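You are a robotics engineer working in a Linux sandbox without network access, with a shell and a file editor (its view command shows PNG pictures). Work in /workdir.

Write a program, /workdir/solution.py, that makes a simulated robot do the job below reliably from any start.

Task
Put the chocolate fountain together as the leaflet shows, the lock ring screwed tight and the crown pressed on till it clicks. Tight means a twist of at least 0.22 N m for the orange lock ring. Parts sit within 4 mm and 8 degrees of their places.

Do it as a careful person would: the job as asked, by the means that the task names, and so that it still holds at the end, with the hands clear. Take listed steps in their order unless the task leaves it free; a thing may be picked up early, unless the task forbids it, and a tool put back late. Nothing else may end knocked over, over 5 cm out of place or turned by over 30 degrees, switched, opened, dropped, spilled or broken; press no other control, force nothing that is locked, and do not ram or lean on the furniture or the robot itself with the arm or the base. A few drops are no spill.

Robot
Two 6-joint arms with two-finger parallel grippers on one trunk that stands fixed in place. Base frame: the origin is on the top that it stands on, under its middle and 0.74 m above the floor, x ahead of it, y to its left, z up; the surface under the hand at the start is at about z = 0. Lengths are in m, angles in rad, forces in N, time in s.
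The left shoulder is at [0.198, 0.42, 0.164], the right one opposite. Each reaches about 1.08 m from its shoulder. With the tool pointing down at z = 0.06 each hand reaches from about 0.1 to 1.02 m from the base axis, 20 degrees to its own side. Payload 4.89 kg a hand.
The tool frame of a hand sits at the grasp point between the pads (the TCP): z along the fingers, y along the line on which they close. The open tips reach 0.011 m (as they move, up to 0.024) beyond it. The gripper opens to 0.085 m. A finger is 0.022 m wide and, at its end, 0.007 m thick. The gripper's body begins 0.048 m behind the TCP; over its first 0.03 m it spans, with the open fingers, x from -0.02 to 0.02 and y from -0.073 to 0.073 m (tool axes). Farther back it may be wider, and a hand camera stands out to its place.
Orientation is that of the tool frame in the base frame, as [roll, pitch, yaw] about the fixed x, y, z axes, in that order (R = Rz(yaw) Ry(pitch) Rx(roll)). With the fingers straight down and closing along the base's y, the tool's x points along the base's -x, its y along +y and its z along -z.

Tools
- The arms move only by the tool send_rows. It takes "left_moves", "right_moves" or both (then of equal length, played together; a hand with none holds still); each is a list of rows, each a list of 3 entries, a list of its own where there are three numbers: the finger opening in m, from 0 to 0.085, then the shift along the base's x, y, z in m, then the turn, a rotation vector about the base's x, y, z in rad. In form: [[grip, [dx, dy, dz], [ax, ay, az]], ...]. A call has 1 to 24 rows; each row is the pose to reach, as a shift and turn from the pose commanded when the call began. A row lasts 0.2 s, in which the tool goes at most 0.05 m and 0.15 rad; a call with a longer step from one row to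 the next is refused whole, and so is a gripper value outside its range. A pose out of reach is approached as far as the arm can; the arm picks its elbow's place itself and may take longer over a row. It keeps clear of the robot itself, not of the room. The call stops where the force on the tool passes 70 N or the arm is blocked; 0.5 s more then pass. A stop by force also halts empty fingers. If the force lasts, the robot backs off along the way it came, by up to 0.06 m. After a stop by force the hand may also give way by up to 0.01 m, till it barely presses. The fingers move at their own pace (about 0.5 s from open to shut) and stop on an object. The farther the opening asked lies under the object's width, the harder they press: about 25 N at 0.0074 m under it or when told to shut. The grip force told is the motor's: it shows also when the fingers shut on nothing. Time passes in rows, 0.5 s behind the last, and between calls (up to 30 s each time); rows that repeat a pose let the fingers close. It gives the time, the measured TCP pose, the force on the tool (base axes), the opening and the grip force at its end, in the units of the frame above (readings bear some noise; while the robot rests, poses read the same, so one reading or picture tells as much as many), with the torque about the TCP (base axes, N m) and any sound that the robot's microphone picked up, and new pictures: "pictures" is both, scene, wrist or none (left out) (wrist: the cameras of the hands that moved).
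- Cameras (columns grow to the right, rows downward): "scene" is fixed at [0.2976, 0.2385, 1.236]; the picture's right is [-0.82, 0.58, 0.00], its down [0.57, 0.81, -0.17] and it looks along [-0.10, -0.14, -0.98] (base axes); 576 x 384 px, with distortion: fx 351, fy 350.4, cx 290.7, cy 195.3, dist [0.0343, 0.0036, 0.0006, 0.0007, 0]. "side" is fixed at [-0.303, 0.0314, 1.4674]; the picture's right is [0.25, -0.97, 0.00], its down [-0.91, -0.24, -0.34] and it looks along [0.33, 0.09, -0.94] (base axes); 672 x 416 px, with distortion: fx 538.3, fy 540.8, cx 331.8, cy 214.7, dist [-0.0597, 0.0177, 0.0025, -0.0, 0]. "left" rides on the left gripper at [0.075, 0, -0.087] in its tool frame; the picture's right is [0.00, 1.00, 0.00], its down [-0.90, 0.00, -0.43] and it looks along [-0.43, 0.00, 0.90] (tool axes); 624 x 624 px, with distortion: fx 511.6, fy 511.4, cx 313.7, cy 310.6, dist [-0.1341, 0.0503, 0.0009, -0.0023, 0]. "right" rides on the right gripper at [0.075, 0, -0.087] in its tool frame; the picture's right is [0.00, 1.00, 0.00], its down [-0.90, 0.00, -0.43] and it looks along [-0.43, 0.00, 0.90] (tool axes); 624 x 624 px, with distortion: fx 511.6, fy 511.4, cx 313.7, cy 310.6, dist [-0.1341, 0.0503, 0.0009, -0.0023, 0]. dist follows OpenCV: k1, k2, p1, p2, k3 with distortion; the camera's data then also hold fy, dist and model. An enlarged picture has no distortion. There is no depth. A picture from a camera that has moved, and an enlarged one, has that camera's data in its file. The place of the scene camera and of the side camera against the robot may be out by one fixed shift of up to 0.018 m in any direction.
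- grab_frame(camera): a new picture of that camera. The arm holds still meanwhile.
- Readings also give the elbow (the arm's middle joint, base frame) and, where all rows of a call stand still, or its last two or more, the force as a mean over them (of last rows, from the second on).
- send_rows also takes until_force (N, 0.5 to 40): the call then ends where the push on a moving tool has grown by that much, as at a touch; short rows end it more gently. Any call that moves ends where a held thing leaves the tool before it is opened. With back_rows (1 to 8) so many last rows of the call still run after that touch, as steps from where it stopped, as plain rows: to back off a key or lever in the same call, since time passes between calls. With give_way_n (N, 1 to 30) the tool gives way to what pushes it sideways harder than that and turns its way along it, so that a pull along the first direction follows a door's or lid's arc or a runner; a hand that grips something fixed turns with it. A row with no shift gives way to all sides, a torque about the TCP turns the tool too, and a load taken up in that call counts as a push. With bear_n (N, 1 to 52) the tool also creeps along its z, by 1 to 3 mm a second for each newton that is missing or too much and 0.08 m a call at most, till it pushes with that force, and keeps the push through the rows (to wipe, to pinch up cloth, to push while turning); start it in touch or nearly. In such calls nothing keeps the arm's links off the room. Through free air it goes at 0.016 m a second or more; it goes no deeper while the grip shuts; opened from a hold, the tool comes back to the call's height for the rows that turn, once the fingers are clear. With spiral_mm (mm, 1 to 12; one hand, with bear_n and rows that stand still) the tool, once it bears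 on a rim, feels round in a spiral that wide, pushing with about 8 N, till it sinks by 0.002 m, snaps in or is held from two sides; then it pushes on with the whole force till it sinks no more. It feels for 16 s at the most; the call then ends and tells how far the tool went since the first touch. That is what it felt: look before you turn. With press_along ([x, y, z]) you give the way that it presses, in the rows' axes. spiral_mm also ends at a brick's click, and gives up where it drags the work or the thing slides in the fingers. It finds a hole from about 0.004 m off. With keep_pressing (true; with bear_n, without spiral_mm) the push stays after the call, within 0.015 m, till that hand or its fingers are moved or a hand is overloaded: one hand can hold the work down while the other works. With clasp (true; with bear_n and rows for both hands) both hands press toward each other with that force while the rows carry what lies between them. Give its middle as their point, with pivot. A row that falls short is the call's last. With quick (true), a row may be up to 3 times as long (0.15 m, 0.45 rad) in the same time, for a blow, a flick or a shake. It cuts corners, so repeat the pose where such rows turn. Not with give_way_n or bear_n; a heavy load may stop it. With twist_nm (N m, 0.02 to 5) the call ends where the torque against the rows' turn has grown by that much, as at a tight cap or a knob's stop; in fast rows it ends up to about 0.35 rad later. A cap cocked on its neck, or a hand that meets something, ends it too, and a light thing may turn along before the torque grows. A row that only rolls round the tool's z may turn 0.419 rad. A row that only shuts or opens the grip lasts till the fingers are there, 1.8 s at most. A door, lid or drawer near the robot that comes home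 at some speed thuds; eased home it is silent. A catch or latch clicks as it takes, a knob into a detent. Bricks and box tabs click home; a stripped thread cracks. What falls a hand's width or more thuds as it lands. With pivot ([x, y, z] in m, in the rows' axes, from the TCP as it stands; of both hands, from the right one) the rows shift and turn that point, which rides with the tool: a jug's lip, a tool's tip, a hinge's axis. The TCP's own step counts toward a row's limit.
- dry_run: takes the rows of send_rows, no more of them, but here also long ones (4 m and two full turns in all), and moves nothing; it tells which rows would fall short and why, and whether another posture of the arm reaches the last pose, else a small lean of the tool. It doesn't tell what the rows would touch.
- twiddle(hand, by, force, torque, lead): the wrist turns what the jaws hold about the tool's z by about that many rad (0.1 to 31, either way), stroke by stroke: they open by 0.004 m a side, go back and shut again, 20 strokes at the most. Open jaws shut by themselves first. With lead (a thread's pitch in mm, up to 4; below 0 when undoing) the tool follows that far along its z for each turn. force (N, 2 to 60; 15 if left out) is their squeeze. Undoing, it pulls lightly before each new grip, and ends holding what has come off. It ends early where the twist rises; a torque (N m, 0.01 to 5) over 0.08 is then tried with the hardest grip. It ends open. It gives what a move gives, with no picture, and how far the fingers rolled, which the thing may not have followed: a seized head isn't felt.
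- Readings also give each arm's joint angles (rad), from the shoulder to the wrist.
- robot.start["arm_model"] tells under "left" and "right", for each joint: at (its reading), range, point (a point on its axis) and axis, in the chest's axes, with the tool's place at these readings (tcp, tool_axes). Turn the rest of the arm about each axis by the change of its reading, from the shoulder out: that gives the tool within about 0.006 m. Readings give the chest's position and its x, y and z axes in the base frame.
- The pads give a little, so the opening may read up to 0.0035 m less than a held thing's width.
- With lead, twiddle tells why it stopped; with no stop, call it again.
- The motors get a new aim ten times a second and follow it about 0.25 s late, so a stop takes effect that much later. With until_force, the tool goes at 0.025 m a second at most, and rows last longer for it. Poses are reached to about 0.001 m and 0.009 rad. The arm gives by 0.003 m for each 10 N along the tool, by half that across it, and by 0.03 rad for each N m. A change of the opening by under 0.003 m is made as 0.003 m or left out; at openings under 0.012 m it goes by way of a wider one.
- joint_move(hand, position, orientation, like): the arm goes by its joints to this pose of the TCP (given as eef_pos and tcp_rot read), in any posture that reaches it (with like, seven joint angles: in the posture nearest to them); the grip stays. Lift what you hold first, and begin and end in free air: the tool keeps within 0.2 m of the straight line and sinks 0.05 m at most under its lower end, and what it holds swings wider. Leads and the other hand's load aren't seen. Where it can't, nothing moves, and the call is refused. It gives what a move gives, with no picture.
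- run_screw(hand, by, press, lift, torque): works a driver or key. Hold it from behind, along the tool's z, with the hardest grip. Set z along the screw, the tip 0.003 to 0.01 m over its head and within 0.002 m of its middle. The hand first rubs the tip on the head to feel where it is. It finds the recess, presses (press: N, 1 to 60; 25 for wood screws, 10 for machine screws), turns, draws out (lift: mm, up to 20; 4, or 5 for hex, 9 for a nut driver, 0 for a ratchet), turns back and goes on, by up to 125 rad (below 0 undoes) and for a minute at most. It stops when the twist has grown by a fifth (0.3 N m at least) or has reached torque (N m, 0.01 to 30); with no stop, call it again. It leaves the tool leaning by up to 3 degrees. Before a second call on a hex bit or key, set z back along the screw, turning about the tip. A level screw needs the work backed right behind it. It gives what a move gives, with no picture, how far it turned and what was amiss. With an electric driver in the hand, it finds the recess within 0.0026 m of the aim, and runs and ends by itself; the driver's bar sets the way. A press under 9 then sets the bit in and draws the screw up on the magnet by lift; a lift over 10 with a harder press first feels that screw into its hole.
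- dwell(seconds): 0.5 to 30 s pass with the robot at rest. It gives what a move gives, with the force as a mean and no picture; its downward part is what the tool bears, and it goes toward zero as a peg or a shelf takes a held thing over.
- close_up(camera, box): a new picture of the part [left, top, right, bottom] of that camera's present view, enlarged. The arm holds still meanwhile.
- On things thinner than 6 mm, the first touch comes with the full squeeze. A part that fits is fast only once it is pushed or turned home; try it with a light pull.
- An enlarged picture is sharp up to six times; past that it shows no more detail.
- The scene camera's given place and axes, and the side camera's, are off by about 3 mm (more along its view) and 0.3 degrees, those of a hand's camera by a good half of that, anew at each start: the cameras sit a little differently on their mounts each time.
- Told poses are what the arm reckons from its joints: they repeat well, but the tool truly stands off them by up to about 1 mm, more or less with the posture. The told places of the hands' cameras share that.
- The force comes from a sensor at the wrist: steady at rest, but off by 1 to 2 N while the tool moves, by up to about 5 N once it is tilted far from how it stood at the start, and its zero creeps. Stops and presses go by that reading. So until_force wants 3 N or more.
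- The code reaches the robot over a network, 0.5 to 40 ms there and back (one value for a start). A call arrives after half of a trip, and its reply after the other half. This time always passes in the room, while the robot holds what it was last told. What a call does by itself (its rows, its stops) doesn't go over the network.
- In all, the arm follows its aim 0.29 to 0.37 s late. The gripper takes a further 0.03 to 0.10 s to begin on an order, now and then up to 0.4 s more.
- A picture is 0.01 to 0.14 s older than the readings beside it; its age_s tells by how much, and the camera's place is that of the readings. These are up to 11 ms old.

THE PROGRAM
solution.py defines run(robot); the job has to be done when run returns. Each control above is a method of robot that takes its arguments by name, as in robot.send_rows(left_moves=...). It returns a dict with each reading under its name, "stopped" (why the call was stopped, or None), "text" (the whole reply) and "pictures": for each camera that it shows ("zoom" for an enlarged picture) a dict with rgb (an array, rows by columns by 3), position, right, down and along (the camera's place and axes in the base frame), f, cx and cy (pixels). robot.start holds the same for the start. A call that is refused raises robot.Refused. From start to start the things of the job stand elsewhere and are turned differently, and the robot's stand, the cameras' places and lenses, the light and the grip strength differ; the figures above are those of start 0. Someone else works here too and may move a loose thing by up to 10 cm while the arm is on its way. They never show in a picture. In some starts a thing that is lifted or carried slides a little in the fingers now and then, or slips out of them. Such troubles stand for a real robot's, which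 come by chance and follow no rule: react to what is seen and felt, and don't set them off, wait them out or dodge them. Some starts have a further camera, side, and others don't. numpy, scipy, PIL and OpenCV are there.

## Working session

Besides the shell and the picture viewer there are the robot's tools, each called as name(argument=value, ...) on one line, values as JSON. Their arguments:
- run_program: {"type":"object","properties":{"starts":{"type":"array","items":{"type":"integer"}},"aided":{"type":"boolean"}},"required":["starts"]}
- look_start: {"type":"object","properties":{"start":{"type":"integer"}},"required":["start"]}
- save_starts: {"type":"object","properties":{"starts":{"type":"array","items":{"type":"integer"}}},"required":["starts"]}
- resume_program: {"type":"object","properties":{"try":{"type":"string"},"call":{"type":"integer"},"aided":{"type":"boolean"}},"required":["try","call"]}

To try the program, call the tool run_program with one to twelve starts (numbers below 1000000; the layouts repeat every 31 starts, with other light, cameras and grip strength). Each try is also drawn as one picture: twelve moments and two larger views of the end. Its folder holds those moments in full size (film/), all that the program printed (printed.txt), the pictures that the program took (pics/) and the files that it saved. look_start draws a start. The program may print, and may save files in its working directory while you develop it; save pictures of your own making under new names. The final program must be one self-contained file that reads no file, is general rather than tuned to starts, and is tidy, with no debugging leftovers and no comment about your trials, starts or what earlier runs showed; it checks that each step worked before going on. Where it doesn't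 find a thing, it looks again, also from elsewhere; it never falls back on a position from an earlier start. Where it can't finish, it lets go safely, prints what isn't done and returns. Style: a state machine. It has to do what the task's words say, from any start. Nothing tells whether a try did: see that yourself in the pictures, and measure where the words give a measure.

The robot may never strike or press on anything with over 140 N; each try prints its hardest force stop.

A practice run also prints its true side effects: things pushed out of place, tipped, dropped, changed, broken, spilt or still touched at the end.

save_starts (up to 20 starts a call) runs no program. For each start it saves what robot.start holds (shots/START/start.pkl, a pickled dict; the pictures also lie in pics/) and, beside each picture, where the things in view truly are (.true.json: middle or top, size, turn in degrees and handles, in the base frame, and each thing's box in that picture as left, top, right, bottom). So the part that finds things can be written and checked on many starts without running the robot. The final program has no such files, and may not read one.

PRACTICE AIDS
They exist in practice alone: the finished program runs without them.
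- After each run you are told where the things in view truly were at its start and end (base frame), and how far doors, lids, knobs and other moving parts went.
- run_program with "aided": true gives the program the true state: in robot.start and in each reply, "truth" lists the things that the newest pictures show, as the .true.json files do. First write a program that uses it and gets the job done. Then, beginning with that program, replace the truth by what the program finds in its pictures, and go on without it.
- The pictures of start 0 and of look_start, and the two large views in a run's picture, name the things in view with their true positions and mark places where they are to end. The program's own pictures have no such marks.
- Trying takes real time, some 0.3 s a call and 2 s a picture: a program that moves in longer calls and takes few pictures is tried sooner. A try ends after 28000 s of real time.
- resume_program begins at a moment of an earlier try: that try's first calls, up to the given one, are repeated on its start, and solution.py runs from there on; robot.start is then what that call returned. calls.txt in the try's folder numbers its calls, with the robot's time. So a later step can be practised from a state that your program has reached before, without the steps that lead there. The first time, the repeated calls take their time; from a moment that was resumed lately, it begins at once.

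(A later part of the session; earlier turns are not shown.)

```bash
cd /workdir && cat src/00_head.py src/20_robot_model.py src/30_room.py
```

```text
"""Puts the chocolate fountain together as its leaflet shows.

The hand cameras find the parts and measure them by fitting their outlines. A model of both arms and of the
room chooses grips and paths. Force, sound and a further look check each step. The job itself is the state
machine `Assembly` at the end of this file. Lengths are in m and angles in rad, unless marked as mm.
"""
from dataclasses import dataclass, field

import cv2
import numpy as np
from scipy.spatial.transform import Rotation

MM = 0.001
UP = np.array([0.0, 0.0, 1.0])


# ---------------------------------------------------------------------------------------------------- geometry

def length(v):
    return np.linalg.norm(v, axis=-1)


def unit(v):
    return v / np.maximum(length(v), 1e-12)[..., None]


def dot(a, b):
    return np.sum(a * b, axis=-1)


def flat(v):
    """A point or a direction without its height."""
    return np.array([v[0], v[1], 0.0])


def turn(rotvec):
    return Rotation.from_rotvec(rotvec).as_matrix()


def rotvec_of(matrix):
    return Rotation.from_matrix(matrix).as_rotvec()


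def circle(count):
    """Unit vectors spread evenly round the z axis."""
    angle = 2 * np.pi * (np.arange(count) + 0.5) / count
    return np.stack([np.cos(angle), np.sin(angle), 0 * angle], axis=1)


def segment_distance(points, starts, ends):
    """Distances (..., points, segments) from points (..., points, 3) to segments (..., segments, 3)."""
    run = (ends - starts)[..., None, :, :]
    offset = points[..., :, None, :] - starts[..., None, :, :]
    share = np.clip(dot(offset, run) / (dot(run, run) + 1e-12), 0, 1)
    return length(offset - share[..., None] * run)


@dataclass
class Pose:
    """A place p with axes R (as columns)."""
    p: np.ndarray
    R: np.ndarray = field(default_factory=lambda: np.eye(3))

    @staticmethod
    def along(p, axis):
        """The pose at p whose z lies along the axis."""
        hinge = np.cross(UP, axis)
        angle = np.arctan2(length(hinge), axis[2])
        return Pose(np.array(p, float), turn(angle * (unit(hinge) if length(hinge) > 1e-9 else np.eye(3)[0])))

    @property
    def axis(self):
        return self.R[:, 2]

    @property
    def lean(self):
        return float(np.arccos(np.clip(self.R[2, 2], -1, 1)))

    def outward(self, local):
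        return self.p + np.asarray(local) @ self.R.T

    def inward(self, points):
        return (np.asarray(points) - self.p) @ self.R

    def carry(self, local):
        """Where a pose given in this one's axes is."""
        return Pose(self.outward(local.p), self.R @ local.R)

    def relate(self, other):
        """Another pose in this one's axes."""
        return Pose(self.inward(other.p), self.R.T @ other.R)

    def shifted(self, shift):
        return Pose(self.p + shift, self.R)

    def raised(self, height):
        return self.shifted(height * UP)


def tool_axes(yaw, tilt=0.0):
    """Fingers down, the camera trailing behind the heading. A negative tilt brings it over the fingertips."""
    return turn(yaw * UP) @ turn([0.0, -tilt, 0.0]) @ np.diag([-1.0, 1.0, -1.0])


# ------------------------------------------------------------------------------------------ the robot's shape

SHOULDER_HEIGHT, UPPER_ARM, FOREARM, WRIST_SIDE, WRIST_LINK, HAND_LENGTH = 0.164, 0.425, 0.392, 0.134, 0.1, 0.2422
JOINT_MARGIN = 0.06
FULL_OPENING = 0.085
PAD_HALF_WIDTH = 0.011
PALM = 0.048
CAMERA_PLACE = np.array([0.075, 0.0, -0.087])
CAMERA_PITCH = 0.445
CAMERA_AXIS = np.array([-np.sin(CAMERA_PITCH), 0.0, np.cos(CAMERA_PITCH)])

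# Capsules (start, end, radius) of the camera mast between the arms.
MAST = [((0.0, 0.0, 0.0), (0.0, 0.0, 0.04), 0.05), ((-0.13, 0.0, 0.08), (0.05, 0.0, 0.09), 0.035),
        ((0.0, 0.0, 0.09), (-0.22, 0.0, 1.0), 0.025)]


def fingertip(opening):
    """How far the fingertips reach beyond the TCP: the fingers swing on links 57 mm long."""
    return 0.011 + 0.94 * (np.sqrt(0.05715 ** 2 - (opening / 2 - 0.0049) ** 2) - 0.043)


def hand_spheres(opening):
    """Spheres (x, y, z, radius) that cover the hand, in the tool frame."""
    half, tip = opening / 2, fingertip(opening)
    spheres = [(0, 0, z, 0.04) for z in (-0.125, -0.16, -0.2)]
    spheres += [(0.081, 0, -0.098, 0.024), (0.05, 0, -0.112, 0.015), (-0.04, 0, -0.1, 0.026), (0, 0, -0.072, 0.024)]
    for side in (-1, 1):
        spheres += [(0, side * 0.03, -0.072, 0.024), (0, side * 0.055, -0.068, 0.022),
                    (0, side * (half / 2 + 0.037), -0.046, 0.02), (0, side * (half + 0.02), tip - 0.046, 0.018),
                    (0, side * (half + 0.006), tip - 0.026, 0.012), (0, side * (half + 0.004), tip - 0.011, 0.011)]
    return np.array(spheres)


class Kinematics:
    """One six-joint arm in its working posture: elbow up, wrist outward. The two arms mirror each other."""

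    def __init__(self, model):
        self.foot = flat(model["point"][0])
        self.mirror = -np.sign(self.foot[1])
        self.limits = self.six(model["range"])

    @staticmethod
    def six(values):
        """The robot tells of seven joints, of which the third is fixed."""
        return np.delete(np.array(values, float), 2, axis=0)

    def _heading(self, q1):
        ahead = np.stack([np.cos(q1), self.mirror * np.sin(q1), 0 * q1], axis=-1)
        return ahead, self.mirror * np.cross(UP, ahead)

    def solve(self, places, axes):
        """Joint angles (n, 6) for tool poses; a row is NaN where its pose is out of reach."""
        tool_x, tool_z = axes[..., 0], axes[..., 2]
        wrist = places - HAND_LENGTH * tool_z - self.foot
        with np.errstate(invalid="ignore"):
            q1 = (np.arctan2(self.mirror * wrist[:, 1], wrist[:, 0])
                  - np.arcsin((WRIST_SIDE / length(wrist[:, :2]))))
            ahead, side = self._heading(q1)
            dip = np.arctan2(-dot(tool_z, ahead), -tool_z[..., 2])
            link = np.cos(dip)[:, None] * ahead - np.sin(dip)[:, None] * UP
            out = dot(wrist, ahead) - WRIST_LINK * np.cos(dip)
            high = wrist[:, 2] - SHOULDER_HEIGHT + WRIST_LINK * np.sin(dip)
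            q3 = np.arccos((out ** 2 + high ** 2 - UPPER_ARM ** 2 - FOREARM ** 2) / (2 * UPPER_ARM * FOREARM))
            q2 = np.arctan2(out, high) - np.arctan2(FOREARM * np.sin(q3), UPPER_ARM + FOREARM * np.cos(q3))
            q5 = np.arccos(dot(tool_z, side))
            q6 = np.arctan2(-self.mirror * dot(tool_x, np.cross(tool_z, link)), -dot(tool_x, link))
        q = np.stack([q1, q2, q3, q2 + q3 - dip, q5, q6], axis=1)
        usable = np.all((q > self.limits[:, 0] + JOINT_MARGIN) & (q < self.limits[:, 1] - JOINT_MARGIN), axis=1)
        usable &= (length(wrist[:, :2]) > WRIST_SIDE + 0.012) & (q3 > 0.25) & (np.abs(q5 - np.pi / 2) < 1.25)
        q[~usable] = np.nan
        return q

    def solve_poses(self, poses):
        return self.solve(np.array([pose.p for pose in poses]), np.array([pose.R for pose in poses]))

    def forward(self, q):
        """Tool places, tool axes and the links' capsules (starts, ends, radii) for joint angles (n, 6).

        The capsules are: foot, base, shoulder, upper arm, forearm, elbow and the two wrist links.
        """
        q1, q2, q3, q4, q5, q6 = (q[:, [i]] for i in range(6))
        ahead, side = self._heading(q1[:, 0])
        foot = self.foot + 0 * ahead
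        shoulder = foot + SHOULDER_HEIGHT * UP
        elbow = shoulder + UPPER_ARM * (np.sin(q2) * ahead + np.cos(q2) * UP)
        wrist = elbow + FOREARM * (np.sin(q2 + q3) * ahead + np.cos(q2 + q3) * UP)
        dip = q2 + q3 - q4
        link = np.cos(dip) * ahead - np.sin(dip) * UP
        tool_z = np.cos(q5) * side - np.sin(q5) * (np.sin(dip) * ahead + np.cos(dip) * UP)
        tool_x = -np.cos(q6) * link - self.mirror * np.sin(q6) * np.cross(tool_z, link)
        knee = wrist + WRIST_SIDE * side
        places = knee + WRIST_LINK * link + HAND_LENGTH * tool_z
        capsules = [(foot, foot + 0.02 * UP, 0.075), (foot + 0.06 * UP, foot + 0.184 * UP, 0.06),
                    (shoulder + 0.038 * side, shoulder + 0.158 * side, 0.06),
                    (shoulder + 0.138 * side, elbow + 0.138 * side, 0.05),
                    (elbow + 0.007 * side, wrist + 0.007 * side, 0.038),
                    (elbow + 0.02 * side, elbow + 0.155 * side, 0.06),
                    (wrist - 0.013 * side, wrist + 0.127 * side, 0.04),
                    (knee - 0.01 * link, knee + 0.11 * link, 0.04)]
        starts, ends, radii = zip(*capsules)
        axes = np.stack([tool_x, np.cross(tool_z, tool_x), tool_z], axis=2)
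        return places, axes, (np.stack(starts, axis=1), np.stack(ends, axis=1), np.array(radii))


def beads(capsules, which, count):
    """Spheres strung along some of the capsules: centres (n, spheres, 3) and radii."""
    starts, ends, radii = capsules
    share = np.linspace(0, 1, count)[None, None, :, None]
    centres = starts[:, which, None] * (1 - share) + ends[:, which, None] * share
    return centres.reshape(len(starts), -1, 3), np.repeat(radii[which], count)


def gaps_to_capsules(centres, radii, capsules, which=slice(None)):
    """The least gap (n,) between spheres and capsules."""
    starts, ends, thickness = capsules
    distance = segment_distance(centres, starts[:, which], ends[:, which])
    return (distance - radii[:, None] - thickness[which]).min(axis=(1, 2))


# --------------------------------------------------------------------------------------- the room and paths

LEAFLET_WIDTH, LEAFLET_DEPTH, LEAFLET_HEIGHT = 0.42, 0.193, 0.265
CLUTTER_HEIGHT = 0.1


@dataclass
class Room:
    """What an arm has to keep clear of, apart from itself."""
    capsules: tuple             # the mast and the other arm
    posts: np.ndarray           # upright cylinders on the table: x, y, radius, height
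    leaflet: Pose               # the middle of its lower edge, x pointing away from the robot; or None
    walls: np.ndarray           # the greatest x and y

    def gaps(self, centres, radii):
        """The least gap (n,) between spheres and the things on the table or the walls."""
        gap = (self.walls - centres[..., :2]).min(axis=-1)
        if len(self.posts):
            beside = length(centres[..., None, :2] - self.posts[:, :2]) - self.posts[:, 2]
            above = centres[..., None, 2] - self.posts[:, 3]
            outside = np.hypot(np.maximum(beside, 0), np.maximum(above, 0))
            gap = np.minimum(gap, (outside + np.minimum(np.maximum(beside, above), 0)).min(axis=-1))
        if self.leaflet is not None:
            x, y, z = np.moveaxis(self.leaflet.inward(centres), -1, 0)
            face = (z * LEAFLET_DEPTH - x * LEAFLET_HEIGHT) / np.hypot(LEAFLET_DEPTH, LEAFLET_HEIGHT)
            sides = [face, -x, x - LEAFLET_DEPTH, z - LEAFLET_HEIGHT, np.abs(y) - LEAFLET_WIDTH / 2 - 0.01]
            gap = np.minimum(gap, np.max(sides, axis=0))
        return (gap - radii).min(axis=1)


class Planner:
    """Tells how much room one arm has in given postures, and finds paths between them."""

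    def __init__(self, kinematics, room, opening, load=None):
        self.kinematics, self.room = kinematics, room
        self.hand = hand_spheres(opening)
        self.load = np.zeros((0, 4)) if load is None else load

    def clearance(self, q):
        """The room to spare (n,) beyond the needed margins; below zero, a posture is not allowed."""
        spare = np.full(len(q), -1.0)
        valid = np.flatnonzero(~np.isnan(q[:, 0]))
        for first in range(0, len(valid), 400):
            rows = valid[first:first + 400]
            spare[rows] = self._clearance(q[rows])
        return spare

    def _clearance(self, q):
        places, axes, own = self.kinematics.forward(q)
        hand, load = ((places[:, None] + np.einsum("nij,kj->nki", axes, spheres[:, :3]), spheres[:, 3])
                      for spheres in (self.hand, self.load))
        wrist = beads(own, [6, 7], 5)
        links = beads(own, [2, 3, 4, 5], 7)
        gaps = [gaps_to_capsules(*hand, own, slice(0, 5)) - 0.026,
                gaps_to_capsules(*wrist, own, slice(0, 4)) - 0.045,
                (hand[0][..., 2] - hand[1])[:, hand[1] > 0.015].min(axis=1) - 0.008]
        for spheres, to_robot, to_things in ((hand, 0.035, 0.008), (wrist, 0.045, 0.02), (links, 0.045, 0.015)):
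            gaps += [gaps_to_capsules(*spheres, self.room.capsules) - to_robot, self.room.gaps(*spheres) - to_things]
        if len(self.load):
            gaps += [gaps_to_capsules(*load, own, slice(0, 5)) - 0.008,
                     gaps_to_capsules(*load, self.room.capsules) - 0.008, self.room.gaps(*load) - 0.004]
        return np.min(gaps, axis=0)

    def clearance_of(self, poses):
        return self.clearance(self.kinematics.solve_poses(poses))

    def _upright_leg(self, q, height):
        """The postures on the way straight up from q to a height."""
        places, axes, _ = self.kinematics.forward(q[None])
        rise = height - places[0, 2]
        if rise < 0.005:
            return q[None]
        steps = np.linspace(0, rise, int(rise / 0.012) + 2)[1:, None]
        return np.vstack([q, self.kinematics.solve(places + steps * UP, np.repeat(axes, len(steps), axis=0))])

    @staticmethod
    def _swing(a, b):
        weight = np.array([1.0, 1.0, 1.0, 0.6, 0.6, 0.3])
        return np.linspace(a, b, int(np.max(np.abs(b - a) * weight) / 0.025) + 2)

    def _lowest(self, q):
        places, axes, _ = self.kinematics.forward(q)
        spheres = np.vstack([self.hand, self.load])
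        return (places[:, None, 2] + axes[:, 2] @ spheres[:, :3].T - spheres[:, 3]).min(axis=1)

    def route(self, start, goal):
        """Postures (n, 6) that lead up from start, across and down to goal; or None."""
        ends = np.array([start, goal])
        near_ends = np.minimum(self.clearance(ends) - 0.003, 0.0)
        top = self.kinematics.forward(ends)[0][:, 2].max()
        legs = []
        for height in [top] + [h for h in (0.16, 0.22, 0.28, 0.34, 0.4, 0.46, 0.52) if h > top + 0.02]:
            up, down = self._upright_leg(start, height), self._upright_leg(goal, height)
            if self.clearance(up).min() >= near_ends[0] and self.clearance(down).min() >= near_ends[1]:
                legs.append((up, down))
        legs.append((start[None], goal[None]))
        for wanted in (0.02, 0.0):
            for up, down in legs:
                across = self._swing(up[-1], down[-1])
                if self._passable(across, wanted):
                    return np.vstack([up, across, down[::-1]])
        for via in self._detours(start, goal):
            for up, down in legs[::-2]:
                first, second = self._swing(up[-1], via), self._swing(via, down[-1])
                if self._passable(first, 0.0) and self._passable(second, 0.0):
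                    return np.vstack([up, first, second, down[::-1]])
        return None

    def _passable(self, q, wanted):
        """Is there the wanted room all along? Close to its ends a swing may be as tight and low as they are."""
        places = self.kinematics.forward(q)[0]
        gone = np.stack([length(places - places[end]) + 0.1 * np.abs(q - q[end]).max(axis=1) for end in (0, -1)])
        lowest = self._lowest(q)
        if np.any(lowest < np.minimum(CLUTTER_HEIGHT + 0.015, (lowest[[0, -1], None] - 0.03 + 0.5 * gone).min(axis=0))):
            return False
        spare = self.clearance(q)
        return np.all(spare >= np.minimum(wanted, (spare[[0, -1], None] - 0.004 + 0.1 * gone).min(axis=0)))

    def _detours(self, start, goal):
        """Free postures to pass through, those that lengthen the way least first."""
        spread = np.array([0.7, 0.4, 0.4, 0.5, 0.4, 0.8])
        q = (start + goal) / 2 + spread * np.random.default_rng(0).normal(size=(500, 6))
        q = self.kinematics.solve(*self.kinematics.forward(q)[:2])
        q = q[self.clearance(q) > 0.02]
        return q[np.argsort(length(q - start) + length(q - goal))][:40]
```

```bash
cd /workdir && cat xlib.py t_reach.py mont.py pr.sh
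```

```text
import numpy as np, cv2, pickle
from scipy.spatial.transform import Rotation as Rot
def down(yaw=0.0, tilt=0.0):
    """tool pointing down; camera on the -x side at yaw 0; tilt>0 turns fingers toward +x (away from camera side)"""
    return Rot.from_euler('z',yaw).as_matrix()@Rot.from_euler('y',-tilt).as_matrix()@np.diag([-1.,1,-1])
class X:
    def __init__(s,robot):
        s.r=robot; s.last=robot.start
        s.p={h:np.array(robot.start[h+'_eef_pos']) for h in('left','right')}
        s.R={h:Rot.from_euler('xyz',robot.start[h+'_tcp_rot']).as_matrix() for h in('left','right')}
        s.g={h:min(0.085,robot.start[h+'_grip_width']) for h in('left','right')}
    def sync(s,h):
        s.p[h]=np.array(s.last[h+'_eef_pos']); s.R[h]=Rot.from_euler('xyz',s.last[h+'_tcp_rot']).as_matrix()
    def go(s,h,p=None,R=None,g=None,step=0.04,astep=0.13,hold=0,show=False,**kw):
        p=s.p[h] if p is None else np.array(p,float); R=s.R[h] if R is None else R
        if g is not None: s.g[h]=g
        d=p-s.p[h]; w=Rot.from_matrix(R@s.R[h].T).as_rotvec()
        n=max(1,int(np.ceil(max(np.linalg.norm(d)/step,np.linalg.norm(w)/astep))))
        fr=[(i+1)/n for i in range(n)]+[1.0]*hold; done=0
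        while fr:
            c,fr=fr[:24],fr[24:]
            rows=[[s.g[h],(d*(f-done)).tolist(),(w*(f-done)).tolist()] for f in c]
            s.last=s.r.send_rows(**{h+'_moves':rows},**kw); done=c[-1]
            if show: print(s.last['text'])
            if s.last['stopped']:
                 s.sync(h); return s.last
        s.p[h]=p; s.R[h]=R
        e=np.array(s.last[h+'_eef_pos'])-p
        if np.linalg.norm(e)>0.003: print('short',h,e.round(4),s.last['text'][:300]); s.sync(h)
        return s.last
    def save(s,name,pic):
        cv2.imwrite(name+'.png',pic['rgb'][:,:,::-1]); pickle.dump({k:v for k,v in pic.items() if k!='rgb'},open(name+'.pkl','wb'))
    def shot(s,cam,name):
        o=s.r.grab_frame(camera=cam); s.save(name,o['pictures'][cam]); return o['pictures'][cam]
    def zoom(s,cam,box,name):
        o=s.r.close_up(camera=cam,box=[int(b) for b in box]); s.save(name,o['pictures']['zoom']); return o['pictures']['zoom']
def proj(pic,P):
    P=np.atleast_2d(P)-pic['position']; x=P@pic['right']/(P@pic['along']); y=P@pic['down']/(P@pic['along'])
    k1,k2,p1,p2,k3=pic.get('dist',np.zeros(5)); r2=x*x+y*y; k=1+k1*r2+k2*r2**2+k3*r2**3
    xd=x*k+2*p1*x*y+p2*(r2+2*x*x); yd=y*k+p1*(r2+2*y*y)+2*p2*x*y
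    return np.stack([pic['cx']+pic['f']*xd,pic['cy']+pic.get('fy',pic['f'])*yd],-1)
def rd(o,h,tag=""):
    extra={k:v for k,v in o.items() if k not in('text','pictures','truth','time','stopped') and not k.startswith(("left_","right_","chest","stopped")) and "joints allow" not in k}
    print(f"{tag} t={o['time']} p={o[h+'_eef_pos']} rot={o[h+'_tcp_rot']} F={o[h+'_ft_force']} M={o[h+'_moment']} w={o[h+'_grip_width']} gf={o[h+'_grip_force']} stop={str(o["stopped"])[:75]}",extra)
def tr(x,*names):
    o=x.r.grab_frame(camera='side')
    for t in o['truth']:
        if any(n in t['name'] for n in names): print('   truth',t['name'],t['centre'],t['yaw'],t['tilt'],t['foot_top_z'],{k:v for k,v in t.items() if k not in('name','centre','size','yaw','tilt','foot_top_z','box')})
exec(open('src/00_head.py').read());exec(open('src/20_robot_model.py').read());exec(open('src/30_room.py').read())
import pickle,time
T=pickle.load(open('allT.pkl','rb'));T[17]['orange lock ring']=dict(centre=[.129,.564,.007],size=[.054,.054,.014])
d=pickle.load(open('shots/0/start.pkl','rb'))
K={h:Kinematics(d['arm_model'][h]) for h in('left','right')}
for h in K:
    q=K[h].six(d[h+'_joint angles'])[None];p,R,c=K[h].forward(q);print(p,d[h+'_eef_pos'],K[h].solve(p,R)-q, R.round(3).tolist())
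G={'fountain basin':(.048,.008),'orange lock ring':(.054,.0025),'white auger':(.01,.138),'fountain column':(.024,.112),'large tier':(.046,.024),'medium tier':(.04,.021),'small tier':(.034,.018),'purple crown':(.041,.003)}
yaws=np.radians(np.arange(-180,180,15));tilts=np.radians([0,-15,-30,-42,15,30,42])
for s in range(31):
    out=[]
    lf=T[s]['leaflet'];a=np.radians(lf['yaw']+90);Rl=turn(a*UP);L=Pose(flat(lf['centre'])-Rl[:,0]*.0965,Rl)
    pan=T[s].get('milk pan',{'centre':[.63,-.41]})['centre'];walls=np.array([pan[0]+.17,pan[1]+1.27])
    for n,(w,zl) in list(G.items())+[('fountain base',(.054,.08))]:
        c=T[s][n]['centre'];res={}
        for h in K:
            o='left' if h=='right' else 'right'
            qo=K[o].solve((K[o].foot+[.42,.08*-K[o].mirror,.42])[None],tool_axes(0)[None]);st,en,ra=K[o].forward(qo)[2]
            caps=(np.concatenate([st,np.array([[m[0] for m in MAST]])],1),np.concatenate([en,np.array([[m[1] for m in MAST]])],1),np.r_[ra,[m[2] for m in MAST]])
            posts=np.array([[*t['centre'][:2],t['size'][0]/2,min(.056 if m=='fountain base' else 1,t['size'][2]+.006)] for m,t in T[s].items() if m in list(G)+['fountain base'] and m!=n])
            pl=Planner(K[h],Room(caps,posts,L,walls),w+.02)
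            best=[]
            for t in tilts:
                P=[]
                for y in yaws:
                    R=tool_axes(y,t);p=np.array([c[0],c[1],zl+.006*abs(np.sin(t))])-R@[0,0,fingertip(w)]
                    P+=[Pose(p,R).raised(z) for z in(0,.04,.09)]
                cl=pl.clearance_of(P).reshape(-1,3).min(1);best.append((cl.max(),(cl>0).sum()))
            res[h]=best
        v={h:res[h][0][1] for h in K}
        if max(v.values())<3 or (n=='fountain base' and min(v.values())<20): out.append(n.split()[0 if 'tier' in n else -1]+' '+' '.join(h[0].upper()+str([int(b[1]) for b in res[h]]).replace(' ','')+'%d'%(1e3*max(b[0] for b in res[h])) for h in K if max(b[1] for b in res[h])))
    if out:print(s,' | '.join(out))
import cv2,sys,numpy as np
def montage(files,out,cols,w=None,labels=None):
    ims=[]
    for i,f in enumerate(files):
        im=cv2.imread(f) if isinstance(f,str) else f.copy()
        if w: im=cv2.resize(im,(w,int(im.shape[0]*w/im.shape[1])),interpolation=cv2.INTER_AREA if w<im.shape[1] else cv2.INTER_CUBIC)
        if labels: cv2.putText(im,str(labels[i]),(4,16),0,.55,(0,255,255),2)
        ims.append(im)
    H=max(i.shape[0] for i in ims);W=max(i.shape[1] for i in ims)
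    rows=(len(ims)+cols-1)//cols
    o=np.zeros((rows*H,cols*W,3),np.uint8)
    for k,im in enumerate(ims): o[k//cols*H:k//cols*H+im.shape[0],k%cols*W:k%cols*W+im.shape[1]]=im
    cv2.imwrite(out,o)
if __name__=='__main__':
    out,cols,w=sys.argv[1],int(sys.argv[2]),int(sys.argv[3])
    fs=sys.argv[4:]
    montage(fs,out,cols,w,[f.split('/')[-1][:-4] for f in fs])
#!/bin/bash
# print the printed.txt of a run compactly
d=${1:-$(ls -d runs/* | tail -1)}
sed -E 's/\{"(left|right) joints allow[^]]*\],? ?/{/; s/the commanded pose now lies[^{}]*//g' $d/printed.txt | cut -c1-${2:-330}
```

View /workdir/start0/pics/000_scene.png

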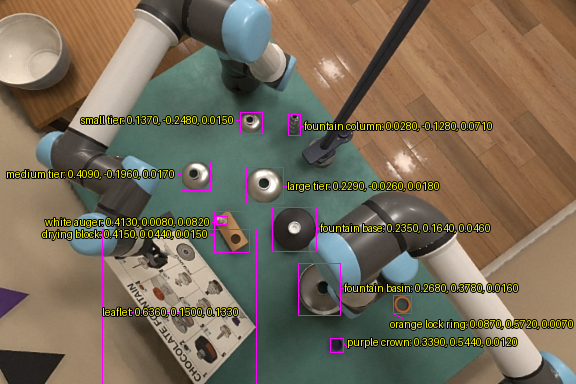

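View /workdir/start0/pics/000_side.png

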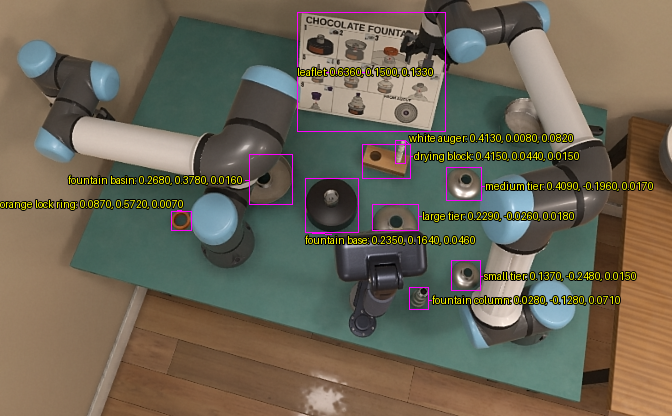

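```bash
cd /workdir && ls runs runs/004_start9 runs/005* runs/008* runs/009* | head -150; cat ex3.py | head -60; python3 t_reach.py 2>&1 | tail -40
```

```text
runs:
003_start0
004_start9
005_start9
006_start15
007_start15
008_start15
009_start15
010_start9

runs/004_start9:
T.pkl
auger_obl.pkl
auger_obl.png
auger_top.pkl
auger_top.png
base_obl.pkl
base_obl.png
base_top.pkl
base_top.png
basin_obl.pkl
basin_obl.png
basin_top.pkl
basin_top.png
calls.txt
column_obl.pkl
column_obl.png
column_top.pkl
column_top.png
crown_obl.pkl
crown_obl.png
crown_top.pkl
crown_top.png
film
film.png
large_obl.pkl
large_obl.png
large_top.pkl
large_top.png
medium_obl.pkl
medium_obl.png
medium_top.pkl
medium_top.png
pics
printed.txt
ring_obl.pkl
ring_obl.png
ring_top.pkl
ring_top.png
small_obl.pkl
small_obl.png
small_top.pkl
small_top.png
solution.py
tmp.pkl
tmp.png

runs/005_start9:
a0.pkl
a0.png
a1.pkl
a1.png
a2.pkl
a2.png
a3.pkl
a3.png
a4.pkl
a4.png
b1.pkl
b1.png
b2.pkl
b2.png
b3.pkl
b3.png
calls.txt
film
film.png
pics
printed.txt
solution.py

runs/008_start15:
a0.pkl
a0.png
a1.pkl
a1.png
a2.pkl
a2.png
a3.pkl
a3.png
b0.pkl
b0.png
b1.pkl
b1.png
b2.pkl
b2.png
b3.pkl
b3.png
calls.txt
film
film.png
pics
printed.txt
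solution.py

runs/009_start15:
b2.pkl
b2.png
b3.pkl
b3.png
c1.pkl
c1.png
c2.pkl
c2.png
c3.pkl
c3.png
calls.txt
film
film.png
l1.pkl
l1.png
l2.pkl
l2.png
l3.pkl
l3.png
m1.pkl
m1.png
m2.pkl
m2.png
m3.pkl
m3.png
pics
printed.txt
s1.pkl
s1.png
s2.pkl
s2.png
s3.pkl
s3.png
solution.py
def run(robot):
    x=X(robot)
    T={t['name']:np.array(t['centre']) for t in robot.start['truth']}
    B=T['fountain base'][:2]; h='left'; V=down(0,0)
    x.go('right',[0.45,-0.45,0.35])
    c=T['fountain basin'][:2]
    x.go(h,[*c,0.30],V,0.07); x.go(h,[*c,0.06]); x.shot(h,'a0')
    rd(x.go(h,[*c,0.0295],step=0.01,hold=2),h,'at')
    rd(x.go(h,g=0.036,hold=3),h,'grip'); x.shot(h,'a1')
    rd(x.go(h,[*c,0.22],hold=3),h,'lift'); tr(x,'basin')
    x.go(h,[*B,0.22]); rd(x.go(h,[*B,0.128],hold=3),h,'above'); x.shot(h,'a2'); tr(x,'basin')
    o=x.go(h,[*B,0.07],step=0.005,until_force=5); rd(o,h,'down'); tr(x,'basin','base')
    o=robot.send_rows(left_moves=[[0.036,[0,0,0],[0,0,0]]]*3,bear_n=10,spiral_mm=4); x.last=o; x.sync(h); rd(o,h,'spiral'); tr(x,'basin','base')
    x.shot(h,'a3')
    x.go(h,g=0.065,hold=2); x.go(h,[*B,0.2]); tr(x,'basin','base'); x.shot(h,'a4')
    c=T['orange lock ring'][:2]
    x.go(h,[*c,0.2],V,0.075);  x.go(h,[*c,0.06]);rd(x.go(h,[*c,0.023],step=0.01,hold=2),h,'at')
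    rd(x.go(h,g=0.042,hold=3),h,'grip'); x.shot(h,'b1')
    rd(x.go(h,[*c,0.20],hold=3),h,'lift')
    x.go(h,[*B,0.20]); rd(x.go(h,[*B,0.122],hold=3),h,'above'); x.shot(h,'b2'); tr(x,'ring')
    o=x.go(h,[*B,0.09],step=0.004,until_force=4); rd(o,h,'down'); tr(x,'ring','base'); x.shot(h,'b3')
    for k in range(2):
        o=robot.twiddle(hand=h,by=12,force=25,torque=0.3,lead=2.5); x.last=o; rd(o,h,'twid'); tr(x,'ring','base','basin')
    print(o['text'][-700:])
[[0.1933941  0.77434958 0.28229012]] [0.1942, 0.7747, 0.2825] [[-2.22044605e-16  2.77555756e-16 -4.44089210e-16 -2.22044605e-16
   0.00000000e+00 -2.22044605e-16]] [[[-1.0, -0.002, -0.002], [-0.002, 1.0, -0.002], [0.002, -0.002, -1.0]]]
[[ 0.56096057 -0.00314859  0.31737965]] [0.5611, -0.0033, 0.3168] [[ 1.11022302e-16 -1.11022302e-16  2.22044605e-16  0.00000000e+00
   0.00000000e+00  0.00000000e+00]] [[[-1.0, -0.0, 0.002], [0.0, 1.0, 0.001], [-0.002, 0.001, -1.0]]]
0 basin L[0,7,11,11,8,7,5]32 R[0,3,4,4,6,4,4]32 | ring L[0,0,5,8,0,6,7]23 | small R[0,4,9,8,5,6,4]37 | base L[23,23,19,16,23,18,13]75 R[4,8,9,9,9,10,10]61
1 ring L[0,3,8,10,5,6,8]23 R[0,0,0,1,0,0,1]2 | small R[0,0,4,7,0,6,5]31 | crown L[0,3,8,6,4,7,4]22
2 basin L[0,6,8,7,6,6,3]28 | small L[0,0,4,3,5,4,1]33 R[0,7,10,12,7,9,5]38
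3 basin L[0,7,10,9,6,7,4]32 | auger L[0,10,10,8,11,11,9]83 R[0,0,12,14,0,12,14]34 | small L[0,0,2,2,0,2,2]30 R[0,1,7,6,4,6,1]37
4 ring L[0,8,8,7,7,6,2]27 | small R[0,8,8,8,8,4,4]40
5 basin L[0,7,11,9,8,8,4]32 | small L[0,0,2,2,3,2,0]17 R[0,0,7,9,2,6,3]37
6 ring L[0,2,8,10,3,8,6]23 | small R[0,6,10,9,8,8,6]37
7 ring L[0,1,8,10,3,8,6]23 R[0,3,3,3,3,3,3]23 | small R[0,0,4,8,0,7,3]18
8 ring L[0,0,2,4,0,3,3]14 | small L[0,0,3,4,3,3,2]18 R[0,0,4,4,4,4,2]18
9 basin L[0,6,10,12,6,9,8]30 R[0,6,5,4,6,5,4]30
10 ring L[0,8,12,5,8,8,3]19 | base L[23,19,14,14,18,12,11]66 R[0,0,0,5,0,4,5]22
11 ring L[0,0,3,5,0,5,4]22 | small L[0,0,0,2,0,2,2]19 R[0,4,9,9,5,8,3]37
12 ring L[0,0,6,9,0,6,6]23 R[0,0,1,0,0,1,0]8 | small L[0,0,5,5,6,5,4]31 R[0,11,12,12,10,10,4]40 | crown L[0,4,9,10,5,7,5]22 R[0,0,0,3,0,4,0]3
13 basin L[0,6,9,10,6,9,10]28 | ring L[0,0,7,9,0,5,6]23 | small R[0,2,7,10,5,6,3]37
14 small R[0,12,12,11,11,9,8]40
16 large R[0,8,11,9,8,8,6]44 | medium L[0,0,2,1,0,2,1]20 R[0,4,9,11,5,7,8]40
17 ring L[0,0,6,8,0,6,7]23
18 small R[0,5,9,9,7,7,6]37 | crown L[0,2,8,10,4,6,5]22
19 ring L[0,2,10,8,7,5,2]21 R[0,2,10,8,6,4,3]21 | small R[0,1,7,10,4,7,6]37 | crown L[0,0,5,8,0,6,7]22
20 basin L[0,12,13,13,10,11,10]32 R[0,1,7,6,7,7,6]28 | small R[0,4,8,10,5,7,2]32
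21 basin L[0,12,13,13,11,11,10]32 R[0,0,0,2,0,4,5]14
22 small L[0,0,0,0,0,0,1]2 R[0,12,13,13,10,11,5]40 | crown L[0,10,12,2,9,8,1]26
23 basin L[0,9,11,12,8,7,6]32 R[0,0,4,4,6,4,4]28 | ring L[0,0,5,9,0,6,7]23
24 small R[0,0,7,6,3,6,4]36 | crown L[0,3,5,3,4,4,3]22 R[0,2,3,1,4,3,1]22
25 ring L[0,5,9,6,5,7,5]23 | small R[0,1,7,9,4,7,4]37
26 ring L[0,0,3,3,0,2,3]10 | base L[23,23,19,18,23,17,15]71 R[10,9,11,11,10,12,12]68
27 basin L[0,3,5,4,2,3,1]21 R[0,0,0,0,0,1,0]9 | ring L[0,0,2,6,0,5,6]18 | small R[0,4,8,10,5,8,5]37
28 basin L[0,6,10,12,6,9,8]31 R[0,0,1,3,0,1,3]23 | ring L[0,9,11,6,8,6,5]27
29 ring L[0,0,0,5,0,1,4]13 | small R[0,2,8,10,5,6,6]37 | base L[23,17,10,8,15,6,5]52 R[0,0,0,1,0,0,0]5
30 basin L[0,13,13,13,11,11,9]32 R[0,4,4,5,4,4,4]32
```

```bash
cd /workdir && python3 mont.py m.png 6 312 runs/004_start9/*_top.png runs/004_start9/*_obl.png && python3 mont.py m2.png 5 380 runs/005_start9/{a1,a2,b1,b2}.png runs/008_start15/{a1,a2,b1,b2}.png runs/009_start15/{l1,l2,m1,m2,s1,s2,c1,c2,b2}.png
```

```text
(no output)
```

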